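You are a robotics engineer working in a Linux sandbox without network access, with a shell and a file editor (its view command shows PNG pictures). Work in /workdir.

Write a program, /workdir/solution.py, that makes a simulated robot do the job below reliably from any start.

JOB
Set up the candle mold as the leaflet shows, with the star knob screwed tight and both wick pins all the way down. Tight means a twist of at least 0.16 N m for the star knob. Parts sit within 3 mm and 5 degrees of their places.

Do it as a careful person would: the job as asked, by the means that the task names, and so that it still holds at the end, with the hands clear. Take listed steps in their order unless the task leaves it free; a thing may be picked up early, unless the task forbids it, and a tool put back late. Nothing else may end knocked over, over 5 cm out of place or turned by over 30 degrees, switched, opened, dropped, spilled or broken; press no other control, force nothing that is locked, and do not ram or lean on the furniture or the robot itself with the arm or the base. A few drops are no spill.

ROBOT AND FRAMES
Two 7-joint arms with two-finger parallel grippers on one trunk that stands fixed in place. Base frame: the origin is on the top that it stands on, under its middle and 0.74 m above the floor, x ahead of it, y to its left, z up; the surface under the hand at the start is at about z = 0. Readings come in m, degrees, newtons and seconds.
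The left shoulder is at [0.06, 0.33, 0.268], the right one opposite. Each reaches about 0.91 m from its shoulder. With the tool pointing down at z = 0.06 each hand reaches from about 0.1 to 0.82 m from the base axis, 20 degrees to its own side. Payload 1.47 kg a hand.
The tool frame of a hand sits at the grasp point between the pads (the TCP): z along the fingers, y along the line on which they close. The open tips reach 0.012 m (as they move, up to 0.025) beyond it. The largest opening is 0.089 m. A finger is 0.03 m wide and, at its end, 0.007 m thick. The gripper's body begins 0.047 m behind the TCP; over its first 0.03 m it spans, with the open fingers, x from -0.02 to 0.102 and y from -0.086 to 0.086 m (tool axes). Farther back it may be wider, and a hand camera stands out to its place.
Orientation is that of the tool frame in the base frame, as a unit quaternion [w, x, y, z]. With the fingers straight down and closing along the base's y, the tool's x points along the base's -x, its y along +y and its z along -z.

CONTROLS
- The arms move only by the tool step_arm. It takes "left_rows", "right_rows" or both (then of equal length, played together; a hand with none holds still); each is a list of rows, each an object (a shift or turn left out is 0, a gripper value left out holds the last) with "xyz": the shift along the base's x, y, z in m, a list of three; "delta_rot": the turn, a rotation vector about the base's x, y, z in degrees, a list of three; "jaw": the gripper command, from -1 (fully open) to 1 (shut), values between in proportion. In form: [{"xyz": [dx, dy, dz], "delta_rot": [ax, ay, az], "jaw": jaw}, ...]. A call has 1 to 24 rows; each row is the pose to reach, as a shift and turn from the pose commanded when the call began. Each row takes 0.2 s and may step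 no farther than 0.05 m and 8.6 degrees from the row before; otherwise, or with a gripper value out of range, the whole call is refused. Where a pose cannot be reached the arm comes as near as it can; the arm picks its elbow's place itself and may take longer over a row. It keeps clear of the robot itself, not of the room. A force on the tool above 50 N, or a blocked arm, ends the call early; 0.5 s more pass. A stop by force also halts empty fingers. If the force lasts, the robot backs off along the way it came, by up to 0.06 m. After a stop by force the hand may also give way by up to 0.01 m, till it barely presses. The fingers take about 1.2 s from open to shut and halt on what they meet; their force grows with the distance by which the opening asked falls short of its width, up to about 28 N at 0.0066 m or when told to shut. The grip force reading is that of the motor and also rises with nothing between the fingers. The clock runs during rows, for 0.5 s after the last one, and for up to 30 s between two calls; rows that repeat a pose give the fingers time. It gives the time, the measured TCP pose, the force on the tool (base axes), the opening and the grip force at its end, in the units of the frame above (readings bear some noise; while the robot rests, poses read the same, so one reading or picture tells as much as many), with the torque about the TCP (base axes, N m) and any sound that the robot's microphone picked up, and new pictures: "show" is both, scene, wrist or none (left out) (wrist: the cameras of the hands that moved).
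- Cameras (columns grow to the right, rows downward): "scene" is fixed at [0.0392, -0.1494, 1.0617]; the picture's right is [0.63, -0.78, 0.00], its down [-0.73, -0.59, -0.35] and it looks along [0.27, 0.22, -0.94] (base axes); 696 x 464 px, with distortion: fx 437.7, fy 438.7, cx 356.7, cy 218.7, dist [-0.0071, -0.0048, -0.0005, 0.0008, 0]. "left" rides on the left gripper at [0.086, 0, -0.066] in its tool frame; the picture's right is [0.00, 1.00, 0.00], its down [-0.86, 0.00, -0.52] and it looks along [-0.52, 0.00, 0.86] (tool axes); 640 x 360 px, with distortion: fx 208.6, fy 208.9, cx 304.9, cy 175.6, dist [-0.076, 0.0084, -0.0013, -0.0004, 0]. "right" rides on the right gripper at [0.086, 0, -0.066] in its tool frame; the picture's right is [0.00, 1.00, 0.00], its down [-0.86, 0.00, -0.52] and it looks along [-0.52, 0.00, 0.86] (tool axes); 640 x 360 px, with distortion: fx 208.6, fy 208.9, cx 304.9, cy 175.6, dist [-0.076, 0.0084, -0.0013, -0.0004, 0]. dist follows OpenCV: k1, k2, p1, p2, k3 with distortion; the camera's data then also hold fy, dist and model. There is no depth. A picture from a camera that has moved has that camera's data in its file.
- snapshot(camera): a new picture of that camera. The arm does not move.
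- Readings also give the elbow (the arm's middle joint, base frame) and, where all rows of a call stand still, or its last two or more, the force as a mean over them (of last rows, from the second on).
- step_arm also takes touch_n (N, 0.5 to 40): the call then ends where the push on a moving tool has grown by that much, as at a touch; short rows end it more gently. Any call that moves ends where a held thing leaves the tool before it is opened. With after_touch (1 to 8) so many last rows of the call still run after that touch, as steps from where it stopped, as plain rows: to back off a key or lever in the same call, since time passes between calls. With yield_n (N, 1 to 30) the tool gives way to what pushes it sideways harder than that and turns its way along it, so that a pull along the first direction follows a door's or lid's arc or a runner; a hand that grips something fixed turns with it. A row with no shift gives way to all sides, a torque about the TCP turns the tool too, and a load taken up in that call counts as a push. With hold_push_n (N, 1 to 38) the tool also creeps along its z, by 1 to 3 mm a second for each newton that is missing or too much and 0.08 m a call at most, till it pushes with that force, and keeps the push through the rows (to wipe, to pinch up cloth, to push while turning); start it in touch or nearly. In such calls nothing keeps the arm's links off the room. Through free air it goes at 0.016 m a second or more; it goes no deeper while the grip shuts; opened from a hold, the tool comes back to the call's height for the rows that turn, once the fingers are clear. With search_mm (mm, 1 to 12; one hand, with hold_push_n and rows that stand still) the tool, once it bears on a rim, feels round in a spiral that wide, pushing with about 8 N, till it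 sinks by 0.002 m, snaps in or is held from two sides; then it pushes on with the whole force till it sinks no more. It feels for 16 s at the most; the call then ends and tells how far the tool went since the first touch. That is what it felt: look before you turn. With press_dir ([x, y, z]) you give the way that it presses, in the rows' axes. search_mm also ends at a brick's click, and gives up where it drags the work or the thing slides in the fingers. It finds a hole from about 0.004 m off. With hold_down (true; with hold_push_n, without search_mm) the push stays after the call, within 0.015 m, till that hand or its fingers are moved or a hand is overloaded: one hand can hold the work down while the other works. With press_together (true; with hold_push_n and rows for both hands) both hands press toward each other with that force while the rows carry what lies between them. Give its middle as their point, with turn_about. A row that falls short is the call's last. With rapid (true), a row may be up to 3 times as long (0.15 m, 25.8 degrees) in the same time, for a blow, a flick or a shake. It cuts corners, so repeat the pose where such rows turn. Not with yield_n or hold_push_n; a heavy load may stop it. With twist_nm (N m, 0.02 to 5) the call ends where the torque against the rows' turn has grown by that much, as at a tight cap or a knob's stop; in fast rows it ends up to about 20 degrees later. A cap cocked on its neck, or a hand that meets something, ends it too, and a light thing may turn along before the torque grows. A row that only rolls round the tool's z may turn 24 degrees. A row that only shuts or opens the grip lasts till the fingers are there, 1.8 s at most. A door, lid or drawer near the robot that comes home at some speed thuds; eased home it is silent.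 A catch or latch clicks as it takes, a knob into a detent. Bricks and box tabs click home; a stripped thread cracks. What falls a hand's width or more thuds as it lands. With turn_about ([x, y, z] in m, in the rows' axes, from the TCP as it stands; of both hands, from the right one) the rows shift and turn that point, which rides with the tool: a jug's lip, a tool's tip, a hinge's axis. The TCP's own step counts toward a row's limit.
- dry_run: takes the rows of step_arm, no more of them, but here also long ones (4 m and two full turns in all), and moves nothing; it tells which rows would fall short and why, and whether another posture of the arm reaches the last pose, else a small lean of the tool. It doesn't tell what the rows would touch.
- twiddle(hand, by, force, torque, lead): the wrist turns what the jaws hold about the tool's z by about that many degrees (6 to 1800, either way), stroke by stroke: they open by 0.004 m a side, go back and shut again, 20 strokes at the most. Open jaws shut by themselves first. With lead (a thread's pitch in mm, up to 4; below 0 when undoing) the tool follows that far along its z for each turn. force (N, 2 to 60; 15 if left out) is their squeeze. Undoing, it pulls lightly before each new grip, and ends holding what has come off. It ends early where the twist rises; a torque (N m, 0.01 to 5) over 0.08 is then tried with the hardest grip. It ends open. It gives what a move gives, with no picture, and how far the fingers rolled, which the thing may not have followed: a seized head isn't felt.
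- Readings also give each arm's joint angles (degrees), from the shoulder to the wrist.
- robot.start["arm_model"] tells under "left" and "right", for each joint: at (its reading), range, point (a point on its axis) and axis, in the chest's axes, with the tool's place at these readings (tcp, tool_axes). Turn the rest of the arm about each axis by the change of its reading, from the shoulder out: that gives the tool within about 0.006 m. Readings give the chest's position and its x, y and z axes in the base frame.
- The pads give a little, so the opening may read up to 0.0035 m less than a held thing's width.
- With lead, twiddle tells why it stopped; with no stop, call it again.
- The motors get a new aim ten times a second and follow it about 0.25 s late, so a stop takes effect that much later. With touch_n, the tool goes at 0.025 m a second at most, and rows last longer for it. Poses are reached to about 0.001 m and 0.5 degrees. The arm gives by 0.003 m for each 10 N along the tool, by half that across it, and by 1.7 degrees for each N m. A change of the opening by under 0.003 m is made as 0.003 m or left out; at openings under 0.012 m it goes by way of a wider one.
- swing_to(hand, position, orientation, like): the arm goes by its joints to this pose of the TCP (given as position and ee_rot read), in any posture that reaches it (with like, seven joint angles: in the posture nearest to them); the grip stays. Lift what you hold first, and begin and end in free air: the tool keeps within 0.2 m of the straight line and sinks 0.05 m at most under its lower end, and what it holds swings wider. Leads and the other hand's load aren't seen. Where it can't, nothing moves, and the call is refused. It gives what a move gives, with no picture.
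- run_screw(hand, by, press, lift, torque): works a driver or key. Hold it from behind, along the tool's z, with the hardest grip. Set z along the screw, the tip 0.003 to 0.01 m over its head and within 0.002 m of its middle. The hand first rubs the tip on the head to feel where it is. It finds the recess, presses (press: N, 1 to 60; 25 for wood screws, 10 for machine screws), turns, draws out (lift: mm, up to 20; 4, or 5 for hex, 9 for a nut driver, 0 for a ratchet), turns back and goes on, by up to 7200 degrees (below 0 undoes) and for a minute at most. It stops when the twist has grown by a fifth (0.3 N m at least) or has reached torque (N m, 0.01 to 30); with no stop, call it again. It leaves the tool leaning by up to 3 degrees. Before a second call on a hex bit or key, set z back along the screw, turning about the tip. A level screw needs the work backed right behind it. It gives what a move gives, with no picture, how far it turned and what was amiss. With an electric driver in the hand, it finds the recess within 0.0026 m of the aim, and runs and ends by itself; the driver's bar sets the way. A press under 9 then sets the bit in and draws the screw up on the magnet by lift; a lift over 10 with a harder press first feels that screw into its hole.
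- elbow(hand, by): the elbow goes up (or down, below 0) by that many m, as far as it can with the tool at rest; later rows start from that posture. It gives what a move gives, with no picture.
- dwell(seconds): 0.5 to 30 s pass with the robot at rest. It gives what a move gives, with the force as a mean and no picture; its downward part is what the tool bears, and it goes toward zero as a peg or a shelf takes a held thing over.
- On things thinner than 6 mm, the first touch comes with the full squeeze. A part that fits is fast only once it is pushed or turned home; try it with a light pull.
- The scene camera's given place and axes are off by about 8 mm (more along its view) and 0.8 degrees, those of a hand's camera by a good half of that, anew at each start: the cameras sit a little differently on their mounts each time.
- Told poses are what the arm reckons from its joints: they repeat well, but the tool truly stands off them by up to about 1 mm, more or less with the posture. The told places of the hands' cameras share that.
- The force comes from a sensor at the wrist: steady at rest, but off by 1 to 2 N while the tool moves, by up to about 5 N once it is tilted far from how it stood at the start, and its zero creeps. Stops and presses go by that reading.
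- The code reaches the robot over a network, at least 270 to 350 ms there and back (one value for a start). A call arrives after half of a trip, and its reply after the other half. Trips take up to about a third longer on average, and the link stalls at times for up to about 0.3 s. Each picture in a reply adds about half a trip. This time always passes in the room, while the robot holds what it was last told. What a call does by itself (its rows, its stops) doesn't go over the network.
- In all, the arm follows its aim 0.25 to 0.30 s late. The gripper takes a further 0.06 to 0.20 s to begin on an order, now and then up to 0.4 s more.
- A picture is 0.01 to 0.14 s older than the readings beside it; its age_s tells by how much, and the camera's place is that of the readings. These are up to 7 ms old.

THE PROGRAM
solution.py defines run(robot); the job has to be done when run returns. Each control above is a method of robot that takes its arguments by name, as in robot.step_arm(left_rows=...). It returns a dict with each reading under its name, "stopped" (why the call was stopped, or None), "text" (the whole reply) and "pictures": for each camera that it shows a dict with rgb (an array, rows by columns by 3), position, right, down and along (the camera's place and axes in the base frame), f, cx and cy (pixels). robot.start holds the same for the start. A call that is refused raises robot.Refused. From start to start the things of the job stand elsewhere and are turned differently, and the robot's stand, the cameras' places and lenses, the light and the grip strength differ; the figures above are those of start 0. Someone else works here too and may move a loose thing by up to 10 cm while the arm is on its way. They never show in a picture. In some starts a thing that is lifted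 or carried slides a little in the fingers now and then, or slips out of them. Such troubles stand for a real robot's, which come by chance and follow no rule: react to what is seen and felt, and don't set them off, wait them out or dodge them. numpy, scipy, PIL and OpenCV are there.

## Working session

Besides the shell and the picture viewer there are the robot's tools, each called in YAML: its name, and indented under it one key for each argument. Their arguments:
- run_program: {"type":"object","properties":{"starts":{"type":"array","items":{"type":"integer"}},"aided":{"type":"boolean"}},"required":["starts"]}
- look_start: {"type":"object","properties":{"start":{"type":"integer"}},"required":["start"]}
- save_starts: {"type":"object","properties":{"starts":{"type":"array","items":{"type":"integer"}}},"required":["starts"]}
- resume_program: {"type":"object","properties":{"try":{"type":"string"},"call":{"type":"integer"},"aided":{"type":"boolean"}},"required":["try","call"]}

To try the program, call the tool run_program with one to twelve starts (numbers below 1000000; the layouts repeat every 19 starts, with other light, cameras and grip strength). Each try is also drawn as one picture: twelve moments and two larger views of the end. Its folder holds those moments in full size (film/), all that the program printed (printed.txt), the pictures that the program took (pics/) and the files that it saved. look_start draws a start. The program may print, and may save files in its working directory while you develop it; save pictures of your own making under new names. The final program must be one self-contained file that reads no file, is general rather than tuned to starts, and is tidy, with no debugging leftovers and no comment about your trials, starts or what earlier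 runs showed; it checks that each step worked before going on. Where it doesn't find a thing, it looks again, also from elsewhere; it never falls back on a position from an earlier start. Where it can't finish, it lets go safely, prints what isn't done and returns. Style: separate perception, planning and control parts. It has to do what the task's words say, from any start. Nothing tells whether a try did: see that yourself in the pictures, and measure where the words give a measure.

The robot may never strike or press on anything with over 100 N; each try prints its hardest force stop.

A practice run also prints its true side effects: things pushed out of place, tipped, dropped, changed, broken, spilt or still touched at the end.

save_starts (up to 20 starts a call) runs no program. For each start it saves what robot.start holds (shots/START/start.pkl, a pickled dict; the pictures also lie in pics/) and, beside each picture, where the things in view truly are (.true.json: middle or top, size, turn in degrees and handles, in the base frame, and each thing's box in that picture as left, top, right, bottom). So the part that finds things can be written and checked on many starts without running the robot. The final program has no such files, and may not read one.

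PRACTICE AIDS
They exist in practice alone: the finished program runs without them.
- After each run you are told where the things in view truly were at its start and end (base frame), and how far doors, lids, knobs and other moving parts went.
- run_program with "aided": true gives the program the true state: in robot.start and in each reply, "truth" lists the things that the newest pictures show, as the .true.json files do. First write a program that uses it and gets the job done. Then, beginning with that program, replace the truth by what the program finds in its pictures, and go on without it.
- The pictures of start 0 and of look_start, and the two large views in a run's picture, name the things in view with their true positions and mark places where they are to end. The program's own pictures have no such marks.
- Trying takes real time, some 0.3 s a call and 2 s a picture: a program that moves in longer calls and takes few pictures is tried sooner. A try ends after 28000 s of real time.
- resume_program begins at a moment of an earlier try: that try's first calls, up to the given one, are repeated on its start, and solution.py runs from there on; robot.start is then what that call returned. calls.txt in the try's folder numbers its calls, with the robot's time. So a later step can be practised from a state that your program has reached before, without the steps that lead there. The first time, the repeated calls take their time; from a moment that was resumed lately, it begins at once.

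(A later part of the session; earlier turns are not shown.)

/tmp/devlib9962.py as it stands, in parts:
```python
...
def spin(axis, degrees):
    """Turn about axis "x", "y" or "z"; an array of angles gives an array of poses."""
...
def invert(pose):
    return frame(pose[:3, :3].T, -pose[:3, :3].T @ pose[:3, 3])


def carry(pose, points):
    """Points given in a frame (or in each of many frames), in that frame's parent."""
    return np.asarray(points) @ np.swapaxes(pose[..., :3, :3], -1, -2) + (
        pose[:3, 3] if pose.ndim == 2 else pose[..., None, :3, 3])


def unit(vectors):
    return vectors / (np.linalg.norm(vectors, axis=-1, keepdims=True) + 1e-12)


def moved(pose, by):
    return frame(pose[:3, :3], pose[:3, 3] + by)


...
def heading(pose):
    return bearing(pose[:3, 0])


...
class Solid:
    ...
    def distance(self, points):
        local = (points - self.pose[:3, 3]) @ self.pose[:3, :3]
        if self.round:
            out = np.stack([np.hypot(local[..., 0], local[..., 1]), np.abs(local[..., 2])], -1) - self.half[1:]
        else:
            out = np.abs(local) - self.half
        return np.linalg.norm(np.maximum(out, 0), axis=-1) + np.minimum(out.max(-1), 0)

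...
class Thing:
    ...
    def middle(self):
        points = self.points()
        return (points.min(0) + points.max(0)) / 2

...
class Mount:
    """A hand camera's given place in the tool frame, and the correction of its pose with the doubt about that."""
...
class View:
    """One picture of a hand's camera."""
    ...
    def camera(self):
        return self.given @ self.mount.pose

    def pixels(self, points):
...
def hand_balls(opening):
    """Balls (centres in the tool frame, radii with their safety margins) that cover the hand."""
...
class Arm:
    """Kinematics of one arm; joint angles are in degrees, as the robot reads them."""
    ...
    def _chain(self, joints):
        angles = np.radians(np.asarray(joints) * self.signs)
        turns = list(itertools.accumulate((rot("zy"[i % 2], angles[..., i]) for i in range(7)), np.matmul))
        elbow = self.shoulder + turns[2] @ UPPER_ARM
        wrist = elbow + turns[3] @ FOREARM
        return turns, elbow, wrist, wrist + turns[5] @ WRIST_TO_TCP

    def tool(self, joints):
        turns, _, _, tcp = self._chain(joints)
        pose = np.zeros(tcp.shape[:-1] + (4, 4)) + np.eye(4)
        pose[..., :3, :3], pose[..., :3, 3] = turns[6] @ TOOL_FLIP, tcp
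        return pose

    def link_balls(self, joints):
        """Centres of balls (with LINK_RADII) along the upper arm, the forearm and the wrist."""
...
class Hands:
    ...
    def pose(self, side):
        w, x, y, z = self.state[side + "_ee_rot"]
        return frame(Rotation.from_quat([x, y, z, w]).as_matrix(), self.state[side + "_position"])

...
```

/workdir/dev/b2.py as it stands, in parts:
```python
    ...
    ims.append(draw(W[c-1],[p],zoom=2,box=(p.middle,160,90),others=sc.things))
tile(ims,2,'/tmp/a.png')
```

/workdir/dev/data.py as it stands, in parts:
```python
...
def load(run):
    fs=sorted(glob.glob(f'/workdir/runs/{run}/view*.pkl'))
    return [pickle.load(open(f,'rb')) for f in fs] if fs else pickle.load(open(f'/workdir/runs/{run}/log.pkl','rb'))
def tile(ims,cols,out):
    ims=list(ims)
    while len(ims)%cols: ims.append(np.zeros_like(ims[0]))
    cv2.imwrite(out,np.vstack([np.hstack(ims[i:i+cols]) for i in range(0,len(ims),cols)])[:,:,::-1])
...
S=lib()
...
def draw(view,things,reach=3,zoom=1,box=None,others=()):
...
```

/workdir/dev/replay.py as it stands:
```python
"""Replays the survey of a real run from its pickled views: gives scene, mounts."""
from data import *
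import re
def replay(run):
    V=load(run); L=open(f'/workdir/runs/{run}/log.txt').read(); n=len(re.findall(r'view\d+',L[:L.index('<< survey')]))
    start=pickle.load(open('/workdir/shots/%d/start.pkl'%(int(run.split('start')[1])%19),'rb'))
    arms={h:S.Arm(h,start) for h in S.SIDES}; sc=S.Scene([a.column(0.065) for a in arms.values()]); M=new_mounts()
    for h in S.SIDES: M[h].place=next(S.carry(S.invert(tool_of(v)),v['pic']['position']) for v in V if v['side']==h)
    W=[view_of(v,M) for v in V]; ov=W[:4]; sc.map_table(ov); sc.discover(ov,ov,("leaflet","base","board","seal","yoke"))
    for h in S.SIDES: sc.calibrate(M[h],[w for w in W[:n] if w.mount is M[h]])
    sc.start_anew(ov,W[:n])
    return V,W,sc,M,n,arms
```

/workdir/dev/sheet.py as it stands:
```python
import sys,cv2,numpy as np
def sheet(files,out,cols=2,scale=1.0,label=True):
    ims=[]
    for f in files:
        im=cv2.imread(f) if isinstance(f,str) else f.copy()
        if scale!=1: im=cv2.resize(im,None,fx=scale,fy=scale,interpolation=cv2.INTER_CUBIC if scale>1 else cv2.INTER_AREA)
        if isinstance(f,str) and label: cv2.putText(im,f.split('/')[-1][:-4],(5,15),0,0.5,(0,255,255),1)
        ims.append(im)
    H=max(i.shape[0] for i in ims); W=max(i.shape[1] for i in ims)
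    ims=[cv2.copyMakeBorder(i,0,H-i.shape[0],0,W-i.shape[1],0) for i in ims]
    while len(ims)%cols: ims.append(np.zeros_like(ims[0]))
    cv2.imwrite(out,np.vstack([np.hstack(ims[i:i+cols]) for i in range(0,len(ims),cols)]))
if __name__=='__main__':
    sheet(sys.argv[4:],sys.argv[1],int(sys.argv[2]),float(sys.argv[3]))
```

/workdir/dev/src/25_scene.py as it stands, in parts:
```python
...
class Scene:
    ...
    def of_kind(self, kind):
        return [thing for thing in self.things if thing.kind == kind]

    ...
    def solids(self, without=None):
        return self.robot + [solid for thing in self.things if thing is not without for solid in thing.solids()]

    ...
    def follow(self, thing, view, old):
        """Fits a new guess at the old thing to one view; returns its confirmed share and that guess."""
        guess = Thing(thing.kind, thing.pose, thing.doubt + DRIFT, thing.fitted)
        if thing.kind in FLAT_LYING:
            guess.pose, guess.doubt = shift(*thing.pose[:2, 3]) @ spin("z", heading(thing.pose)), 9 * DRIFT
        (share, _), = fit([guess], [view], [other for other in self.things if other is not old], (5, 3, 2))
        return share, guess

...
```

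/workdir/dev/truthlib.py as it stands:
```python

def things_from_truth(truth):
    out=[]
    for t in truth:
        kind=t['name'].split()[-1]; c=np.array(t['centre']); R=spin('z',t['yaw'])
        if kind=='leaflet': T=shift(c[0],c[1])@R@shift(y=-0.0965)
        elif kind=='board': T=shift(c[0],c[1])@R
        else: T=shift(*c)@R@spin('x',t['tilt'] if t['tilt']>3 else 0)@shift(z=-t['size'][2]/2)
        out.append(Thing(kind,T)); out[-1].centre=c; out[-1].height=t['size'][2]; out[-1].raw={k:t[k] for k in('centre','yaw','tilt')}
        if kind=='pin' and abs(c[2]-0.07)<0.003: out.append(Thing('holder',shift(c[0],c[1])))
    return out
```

```bash
cd /workdir/dev; export OMP_NUM_THREADS=1; python3 - <<'E'
from data import *
V=load('021_start63'); st=pickle.load(open('/workdir/shots/6/start.pkl','rb')); arms={h:S.Arm(h,st) for h in S.SIDES}
for i in (51,52,53):
    s=V[i]['state']; print(i+1,V[i]['side'],s['left_joint angles'],s['left_elbow'],s['left_position'],s['right_joint angles'])
q=np.array(V[52]['state']['left_joint angles']); a=arms['left']; print(a.low,a.high)
p=a.follow(q,[S.moved(a.tool(q),(0,0,-0.04))]); print(p)
print(a.link_balls(q).round(3))
print([min(s.distance(a.link_balls(q))-a.LINK_RADII).round(3) for s in S.MAST])
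E
grep -n "fell short" ../runs/0[12]*/printed.txt
```

```text
52 left [28.6, 21.2, -0.3, 98.1, 0.1, 60.5, 49.0] [0.196, 0.256, 0.522] [0.5597, 0.0596, 0.1757] [-47.6, -31.9, -9.8, 117.2, -5.2, 94.5, 3.5]
53 left [28.5, 28.9, -0.1, 103.9, 0.1, 46.9, 49.0] [0.2251, 0.2408, 0.499] [0.5601, 0.0597, 0.0762] [-47.6, -31.9, -9.8, 117.2, -5.2, 94.5, 3.5]
54 right [-48.1, -32.2, -9.5, 117.4, -5.1, 94.3, 3.4] [-0.0209, 0.252, 0.544] [0.1999, 0.5999, 0.4002] [31.1, 35.4, 9.5, 76.6, -5.7, 68.4, 20.1]
[-169. -110. -169.   33. -169.  -89. -169.] [169. 112. 169. 175. 169. 172. 169.]
[[ 28.5     28.9     -0.1    103.9      0.1     46.9     49.    ]
 [ 28.4989  29.8942  -0.0982 104.179    0.103   45.6268  48.9976]
 [ 28.4976  30.9244  -0.0962 104.4024   0.106   44.3731  48.9952]
 [ 28.4963  31.9897  -0.0942 104.5703   0.109   43.14    48.9928]
 [ 28.4949  33.0891  -0.092  104.6827   0.1121  41.9282  48.9903]]
[[0.06  0.33  0.268]
 [0.101 0.308 0.326]
 [0.143 0.285 0.384]
 [0.184 0.263 0.441]
 [0.225 0.241 0.499]
 [0.281 0.21  0.493]
 [0.338 0.18  0.486]
 [0.369 0.163 0.454]
 [0.4   0.146 0.421]
 [0.431 0.13  0.389]
 [0.462 0.113 0.356]
 [0.492 0.096 0.323]
 [0.526 0.078 0.324]
 [0.559 0.06  0.324]
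 [0.56  0.06  0.285]
 [0.56  0.06  0.247]]
[np.float64(0.257), np.float64(0.257), np.float64(0.232)]
../runs/017_start47/printed.txt:4:At the seal: the right hand did not arrive: it fell short.
../runs/021_start63/printed.txt:3:At the knob: the left hand did not arrive: it fell short.
```

```bash
cd /workdir/dev; export OMP_NUM_THREADS=1; grep -n -B5 -A3 "fell short" ../runs/017_start47/log.txt | cut -c1-250; python3 - <<'E'
from replay import *
V,W,sc,M,n,arms=replay('021_start63')
q=np.array(V[52]['state']['left_joint angles']); a=arms['left']
p=a.follow(q,[S.moved(a.tool(q),(0,0,-0.022))])[-1]
for t in sc.things:
    B=a.link_balls(p); H,r=S.hand_balls(0.05); H=S.carry(a.tool(p),H)
    print(t.kind,t.middle.round(3),round(S.heading(t.pose)),'links',round(min((s.distance(B)-a.LINK_RADII).min() for s in t.solids()),3),'hand',round(min((s.distance(H)-r).min() for s in t.solids()),3))
E
ls ../runs/021_start63/film; sed -n 170,177p ../runs/021_start63/calls.txt
```

```text
137->> check_hold 
138-<< check_hold (([-0.1, 1.3, 0.2], 1.4, 0, 8.6), [0.1, 0.21, 0.26, 0.83])
139-<< look_at ('base', ([0.2, -0.2, 0.3], 0.0, 0, 0.3), 0.86)
140-<< sight ([528.5, -61.2, 24.3], [-1.2, 0.3, 13.9])
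141-   c70 t148 step_ r 10x xyz=[0.1, -0.3, -138.7] delta_rot=[-1.15, -0.66, -0.18]  -> [529.3, -60.2, 42.2] F[-3.4, -0.8, 11.5] Tz0.0 op49.2/5 
142:!! insert Trouble the right hand did not arrive: it fell short
143:!! deliver Trouble the right hand did not arrive: it fell short
144-   c71 t150 step_ r 5x xyz=[-0.9, -0.7, 132.8] delta_rot=[1.23, 0.51, 0.22]  -> [527.4, -61.6, 168.5] F[0.1, 0.4, -0.3] Tz0.0 op48.8/4 
145->> deliver 
146->> set_down 
leaflet [0.607 0.357 0.132] 83 links 0.014 hand 0.017
base [ 0.517 -0.05   0.069] -5 links 0.094 hand 0.043
board [ 0.275 -0.04   0.005] 0 links 0.236 hand 0.178
board [ 0.734 -0.041  0.004] 8 links 0.172 hand 0.054
tube [0.792 0.02  0.051] 7 links 0.191 hand 0.11
tube [ 0.231 -0.035  0.051] -2 links 0.275 hand 0.261
seal [ 0.317 -0.095  0.018] -2 links 0.274 hand 0.234
seal [ 0.719 -0.111  0.018] -179 links 0.232 hand 0.158
pin [ 0.32  -0.027  0.07 ] 0 links 0.204 hand 0.187
holder [ 0.32  -0.027  0.024] 0 links 0.239 hand 0.2
pin [ 0.689 -0.038  0.07 ] 0 links 0.125 hand 0.09
holder [ 0.689 -0.036  0.024] 0 links 0.17 hand 0.099
yoke [0.276 0.032 0.018] 0 links 0.232 hand 0.188
knob [0.724 0.025 0.02 ] 9 links 0.186 hand 0.097
00_0s.png
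01_26s.png
02_54s.png
03_86s.png
04_111s.png
05_142s.png
06_178s.png
07_222s.png
08_275s.png
09_327s.png
10_520s.png
11_634s.png
170 330.8 s swing_to
171 331.3 s snapshot
172 333.4 s step_arm
173 333.8 s snapshot
174 337.5 s step_arm
175 339.6 s step_arm
176 341.4 s step_arm
177 343.4 s swing_to
```

```bash
cd /workdir/dev; export OMP_NUM_THREADS=1; cat > b3.py <<'E'
from replay import *
V,W,sc,M,n,arms=replay('021_start63')
q=np.array(V[52]['state']['left_joint angles']); a=arms['left']
p=a.follow(q,[S.moved(a.tool(q),(0,0,-0.022))])[-1]
L=sc.of_kind('leaflet')[0]; B=a.link_balls(p)
print(L.pose.round(3))
for s in L.solids(): print((s.distance(B)-a.LINK_RADII).round(3))
print(B.round(3)); print(S.carry(L.pose@S.spin('x',-27),[[-0.21,0,0.297],[0.21,0,0.297]]))
p=a.follow(q,[S.moved(a.tool(q),(0,0,-0.04))])[-1]; B=a.link_balls(p)
for s in L.solids(): print((s.distance(B)-a.LINK_RADII).round(3))
tile([draw(W[i],[L],others=sc.things) for i in (0,1,2,3,51,52)],2,'/tmp/a.png')
E
python3 b3.py; grep "<< survey" ../runs/021_start63/log.txt | cut -c1-100;  grep -n "leaflet" /workdir/shots/6/pics/000_scene.true.json | head -3; python3 -c "
import json
for t in json.load(open('/workdir/shots/6/pics/000_scene.true.json'))['things']:
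    if 'leaf' in t['name']: print(t)"
```

```text
[[ 0.128 -0.992 -0.001  0.702]
 [ 0.992  0.128  0.     0.345]
 [-0.    -0.001  1.     0.   ]
 [ 0.     0.     0.     1.   ]]
[0.406 0.365 0.332 0.31  0.301 0.254 0.206 0.161 0.122 0.079 0.041 0.014 0.025 0.043 0.036 0.033]
[0.436 0.43  0.434 0.448 0.471 0.442 0.413 0.372 0.338 0.301 0.266 0.234 0.243 0.247 0.211 0.175]
[0.387 0.361 0.345 0.342 0.35  0.313 0.276 0.232 0.196 0.156 0.12  0.091 0.103 0.11  0.079 0.054]
[0.408 0.37  0.338 0.317 0.309 0.266 0.224 0.184 0.154 0.122 0.099 0.088 0.105 0.12  0.114 0.115]
[[0.06  0.33  0.268]
 [0.103 0.307 0.324]
 [0.147 0.283 0.38 ]
 [0.19  0.26  0.436]
 [0.233 0.236 0.492]
 [0.289 0.206 0.482]
 [0.345 0.176 0.473]
 [0.374 0.16  0.438]
 [0.404 0.144 0.404]
 [0.433 0.128 0.37 ]
 [0.463 0.112 0.336]
 [0.492 0.096 0.301]
 [0.526 0.078 0.302]
 [0.559 0.06  0.302]
 [0.56  0.06  0.263]
 [0.56  0.06  0.225]]
[[0.5414 0.154  0.2648]
 [0.5953 0.5706 0.2647]]
[0.406 0.363 0.328 0.303 0.291 0.243 0.194 0.148 0.109 0.066 0.029 0.007 0.02  0.039 0.034 0.033]
[0.436 0.428 0.429 0.441 0.462 0.431 0.4   0.358 0.324 0.285 0.249 0.217 0.226 0.23  0.194 0.159]
[0.387 0.359 0.34  0.334 0.341 0.301 0.262 0.218 0.181 0.141 0.104 0.075 0.088 0.095 0.066 0.044]
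[0.408 0.368 0.333 0.31  0.299 0.255 0.212 0.173 0.143 0.113 0.092 0.084 0.101 0.116 0.114 0.115]
<< survey [('leaflet', [702.0, 345.0, 0.0], 0), ('base', [517.0, -50.0, 1.0], 0), ('board', [275.0, 
1:{"time_s": 0.0, "things": [{"name": "mold base", "centre": [0.517, -0.05, 0.062], "size": [0.17, 0.076, 0.124], "yaw": -5.0, "tilt": 0, "foot_top_z": [0.0, 0.124], "box": [346, 173, 419, 235]}, {"name": "mold seal", "centre": [0.317, -0.095, 0.018], "size": [0.05, 0.05, 0.018], "yaw": 0.0, "tilt": 0, "foot_top_z": [0.009, 0.027], "box": [457, 218, 477, 236]}, {"name": "mold tube", "centre": [0.23, -0.035, 0.052], "size": [0.049, 0.049, 0.085], "yaw": 0.0, "tilt": 0, "foot_top_z": [0.009, 0.094], "box": [480, 220, 508, 264]}, {"name": "wick pin", "centre": [0.319, -0.027, 0.07], "size": [0.014, 0.014, 0.118], "yaw": 0.0, "tilt": 1, "foot_top_z": [0.011, 0.129], "box": [454, 203, 462, 232]}, {"name": "mold seal", "centre": [0.719, -0.111, 0.018], "size": [0.05, 0.05, 0.018], "yaw": -151.0, "tilt": 0, "foot_top_z": [0.009, 0.027], "box": [316, 165, 335, 180]}, {"name": "mold tube", "centre": [0.792, 0.02, 0.052], "size": [0.049, 0.049, 0.085], "yaw": 162.0, "tilt": 0, "foot_top_z": [0.009, 0.094], "box": [262, 159, 284, 199]}, {"name": "wick pin", "centre": [0.69, -0.036, 0.07], "size": [0.014, 0.014, 0.118], "yaw": 9.0, "tilt": 1, "foot_top_z": [0.011, 0.129], "box": [316, 153, 322, 177]}, {"name": "mold yoke", "centre": [0.275, 0.032, 0.018], "size": [0.146, 0.02, 0.018], "yaw": 0.0, "tilt": 0, "foot_top_z": [0.009, 0.027], "box": [430, 248, 495, 281]}, {"name": "star knob", "centre": [0.725, 0.026, 0.021], "size": [0.036, 0.032, 0.023], "yaw": 9.0, "tilt": 0, "foot_top_z": [0.009, 0.032], "box": [287, 191, 299, 200]}, {"name": "yoke board", "centre": [0.275, -0.04, 0.025],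 "size": [0.17, 0.19, 0.049], "yaw": 0.0, "tilt": 0, "foot_top_z": [0.0, 0.049], "box": [424, 214, 522, 290]}, {"name": "candle mold leaflet", "centre": [0.606, 0.357, 0.133], "size": [0.42, 0.193, 0.265], "yaw": 83.0, "tilt": 0, "foot_top_z": [0.0, 0.265], "box": [142, 167, 351, 401]}]}
{'name': 'candle mold leaflet', 'centre': [0.606, 0.357, 0.133], 'size': [0.42, 0.193, 0.265], 'yaw': 83.0, 'tilt': 0, 'foot_top_z': [0.0, 0.265], 'box': [142, 167, 351, 401]}
```

View /tmp/a.png

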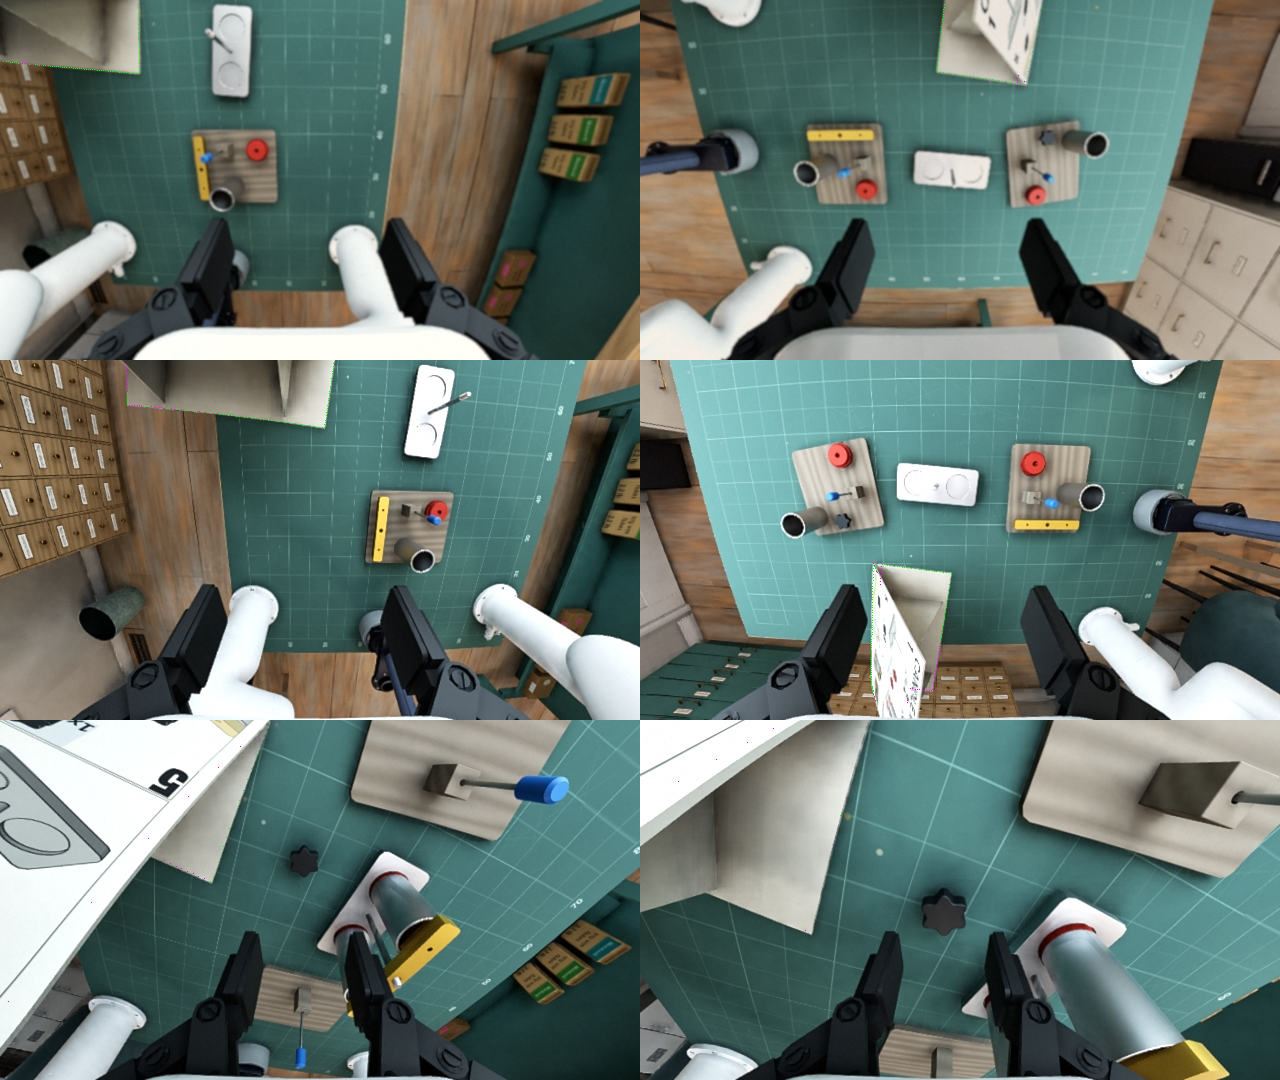

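View /workdir/runs/021_start63/film/09_327s.png

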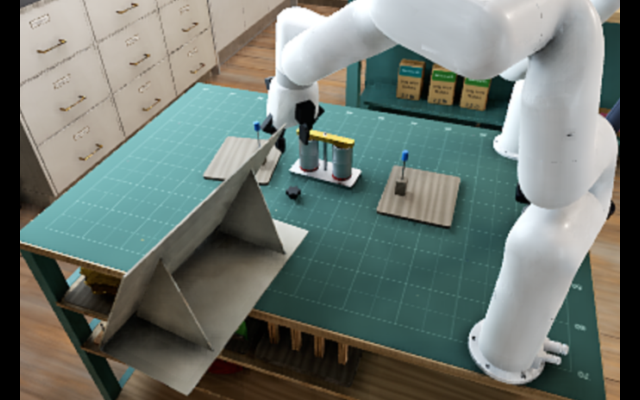

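```bash
cd /workdir/dev; export OMP_NUM_THREADS=1; cat > b4.py <<'E'
from data import *
ims=[]
for st in map(int,sys.argv[1:]):
    s=pickle.load(open(f'/workdir/shots/{st}/start.pkl','rb')); p=s['pictures']['scene']
    V=S.View(p,S.Mount(np.array(p['position'])),np.eye(4),0.08); Z=2; im=cv2.resize(V.rgb,None,fx=Z,fy=Z,interpolation=cv2.INTER_CUBIC); cs=[]
    for h in S.SIDES:
        a=S.Arm(h,s); q=np.array(s[h+'_joint angles']); B=a.link_balls(q); u=V.pixels(B); d=S.carry(S.invert(V.camera),B)[:,2]
        o=im.copy()
        for c,r in zip(u,a.LINK_RADII*V.focal[0]/d): cv2.circle(o,tuple(np.int32(c*Z).tolist()),int(r*Z),(255,0,0),1)
        t,e,w,tcp=a._chain(q); ax=t[5][:,1]
        for k in (-0.1,-0.05,0,0.05,0.1): cv2.circle(o,tuple(np.int32(V.pixels((w+k*ax)[None])[0]*Z).tolist()),3,(0,0,255) if k>0 else (0,160,0),-1)
        c=np.int32(np.clip(V.pixels(w[None])[0]*Z,(210,210),(696*Z-210,464*Z-210))); ims.append(o[c[1]-210:c[1]+210,c[0]-210:c[0]+210]); print(st,h,q,a.signs)
tile(ims,4,'/tmp/a.png')
E
python3 b4.py 0 2 3 5 6 9
```

```text
0 left [-93.8 -15.9  75.1 107.4  15.8  77.1 157. ] [-1.  1. -1.  1. -1.  1. -1.]
0 right [   6.9    6.2   24.    90.4   -2.5   84.  -148.9] [1. 1. 1. 1. 1. 1. 1.]
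2 left [  49.   -20.3  -12.4  115.8   -4.3   84.1 -142.1] [-1.  1. -1.  1. -1.  1. -1.]
2 right [ 104.6  -37.1  -89.4  111.3  -39.    73.5 -151.6] [1. 1. 1. 1. 1. 1. 1.]
3 left [  48.1  -18.8  -11.3  120.2   -3.7   78.4 -141.7] [-1.  1. -1.  1. -1.  1. -1.]
3 right [ 105.   -34.8  -82.    97.2  -34.5   88.6 -154.4] [1. 1. 1. 1. 1. 1. 1.]
5 left [  59.7  -25.6  -33.7  125.5  -14.2   76.6 -147.9] [-1.  1. -1.  1. -1.  1. -1.]
5 right [  54.3  -20.2  -16.4  115.1   -5.6   84.4 -140.6] [1. 1. 1. 1. 1. 1. 1.]
6 left [  51.   -20.2  -13.9  117.7   -4.8   81.9 -141.4] [-1.  1. -1.  1. -1.  1. -1.]
6 right [  59.1  -26.7  -21.8  122.9   -9.8   82.3 -139.2] [1. 1. 1. 1. 1. 1. 1.]
9 left [  49.5  -25.6  -14.9  126.8   -6.5   78.1 -142.7] [-1.  1. -1.  1. -1.  1. -1.]
9 right [  69.7  -39.3  -51.1  121.7  -29.8   86.  -152. ] [1. 1. 1. 1. 1. 1. 1.]
```

View /tmp/a.png

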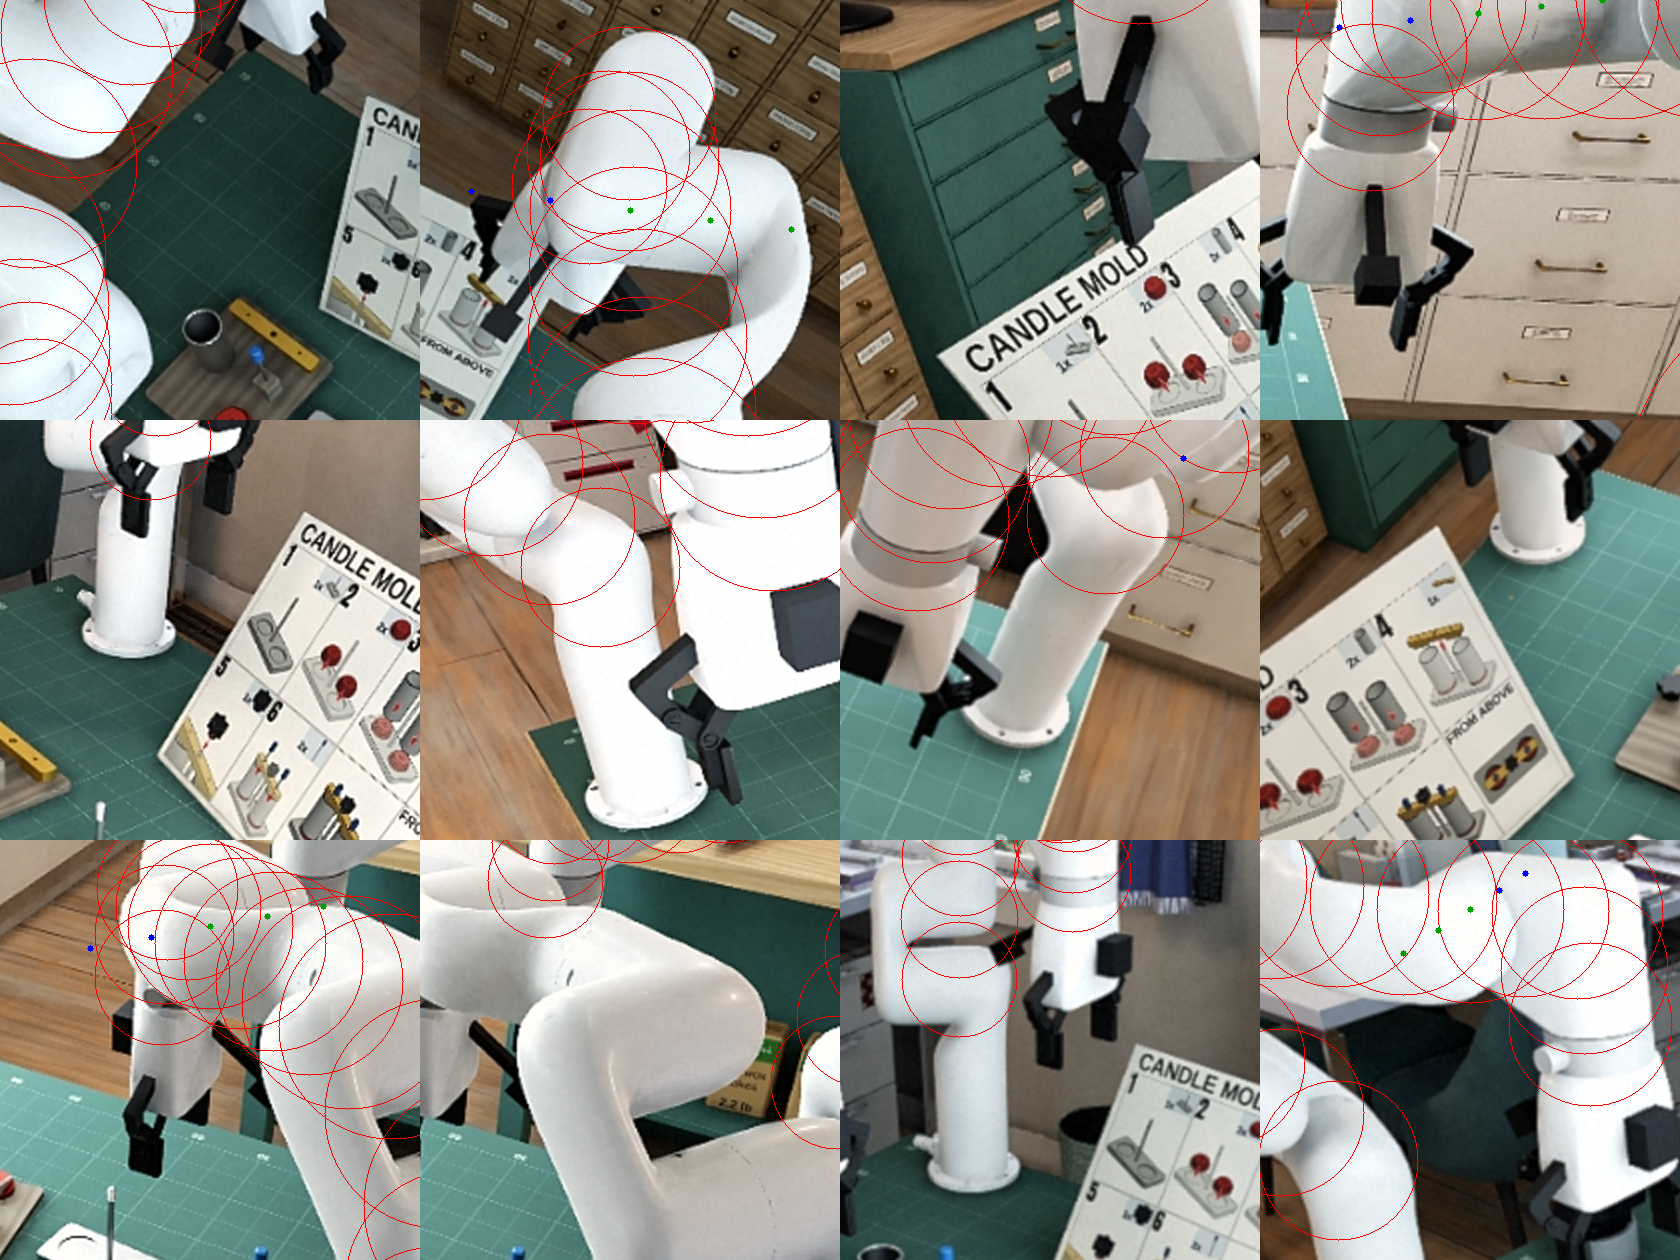

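```bash
cd /workdir/dev; export OMP_NUM_THREADS=1; cat > b5.py <<'E'
from data import *
ims=[]
def vis(st):
    s=pickle.load(open(f'/workdir/shots/{st}/start.pkl','rb')); p=s['pictures']['scene']
    V=S.View(p,S.Mount(np.array(p['position'])),np.eye(4),0.08); out=[]
    for h in S.SIDES:
        a=S.Arm(h,s); q=np.array(s[h+'_joint angles']); t,e,w,tcp=a._chain(q)
        for name,c,ax in (('sh',a.shoulder,t[1][:,1]),('el',e,t[3][:,1]),('wr',w,t[5][:,1])):
            u=V.pixels(np.array([c-0.13*ax,c+0.13*ax])); ok=((u>0)&(u<V.rgb.shape[1::-1])).all()
            if ok: out.append((abs(ax@S.unit(c-V.camera[:3,3])),st,h,name))
    return out
if len(sys.argv)==1:
    A=sorted(sum([vis(int(f.split('/')[-2])) for f in glob.glob('/workdir/shots/*/start.pkl')],[]))
    for h in S.SIDES:
        for n in ('sh','el','wr'): print(h,n,[(st,round(c,2)) for c,st,hh,nn in A if hh==h and nn==n][:6])
    sys.exit()
for st in map(int,sys.argv[1:]):
    s=pickle.load(open(f'/workdir/shots/{st}/start.pkl','rb')); p=s['pictures']['scene']
    V=S.View(p,S.Mount(np.array(p['position'])),np.eye(4),0.08); o=cv2.resize(V.rgb,(836,557),interpolation=cv2.INTER_CUBIC); Z=np.array([836,557])/V.rgb.shape[1::-1]
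    for h in S.SIDES:
        a=S.Arm(h,s); q=np.array(s[h+'_joint angles']); B=a.link_balls(q); u=V.pixels(B); d=S.carry(S.invert(V.camera),B)[:,2]
        for c,r in zip(u,a.LINK_RADII*V.focal[0]/d):
            if r>0 and np.abs(c).max()<3000: cv2.circle(o,tuple(np.int32(c*Z).tolist()),int(r*Z[0]),(255,0,0),1)
        t,e,w,tcp=a._chain(q)
        for c,ax in ((a.shoulder,t[1][:,1]),(e,t[3][:,1]),(w,t[5][:,1])):
          for k in (-0.15,-0.1,-0.05,0,0.05,0.1,0.15): cv2.circle(o,tuple(np.int32(V.pixels((c+k*ax)[None])[0]*Z).tolist()),3,(0,0,255) if k>0 else (0,160,0) if k<0 else (0,0,0),-1)
    ims.append(cv2.putText(o,str(st),(5,25),0,0.9,(255,0,255),2))
tile(ims,2,'/tmp/a.png')
E
python3 b5.py
```

```text
left sh [(32, np.float64(0.0)), (9, np.float64(0.01)), (0, np.float64(0.06)), (13, np.float64(0.07)), (114, np.float64(0.08)), (8, np.float64(0.09))]
left el [(103, np.float64(0.28)), (27, np.float64(0.31)), (0, np.float64(0.33)), (6, np.float64(0.54)), (102, np.float64(0.76))]
left wr [(27, np.float64(0.02)), (106, np.float64(0.04)), (102, np.float64(0.44)), (6, np.float64(0.45)), (44, np.float64(0.47)), (24, np.float64(0.66))]
right sh [(103, np.float64(0.15)), (113, np.float64(0.19)), (33, np.float64(0.19)), (26, np.float64(0.24)), (10, np.float64(0.28)), (110, np.float64(0.31))]
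right el [(106, np.float64(0.21)), (103, np.float64(0.26)), (0, np.float64(0.37)), (27, np.float64(0.92))]
right wr [(33, np.float64(0.21)), (103, np.float64(0.21)), (0, np.float64(0.3)), (117, np.float64(0.4)), (21, np.float64(0.45)), (32, np.float64(0.75))]
```

```bash
cd /workdir/dev; export OMP_NUM_THREADS=1; python3 b5.py 27 106 103 0 33 6
```

```text
(no output)
```

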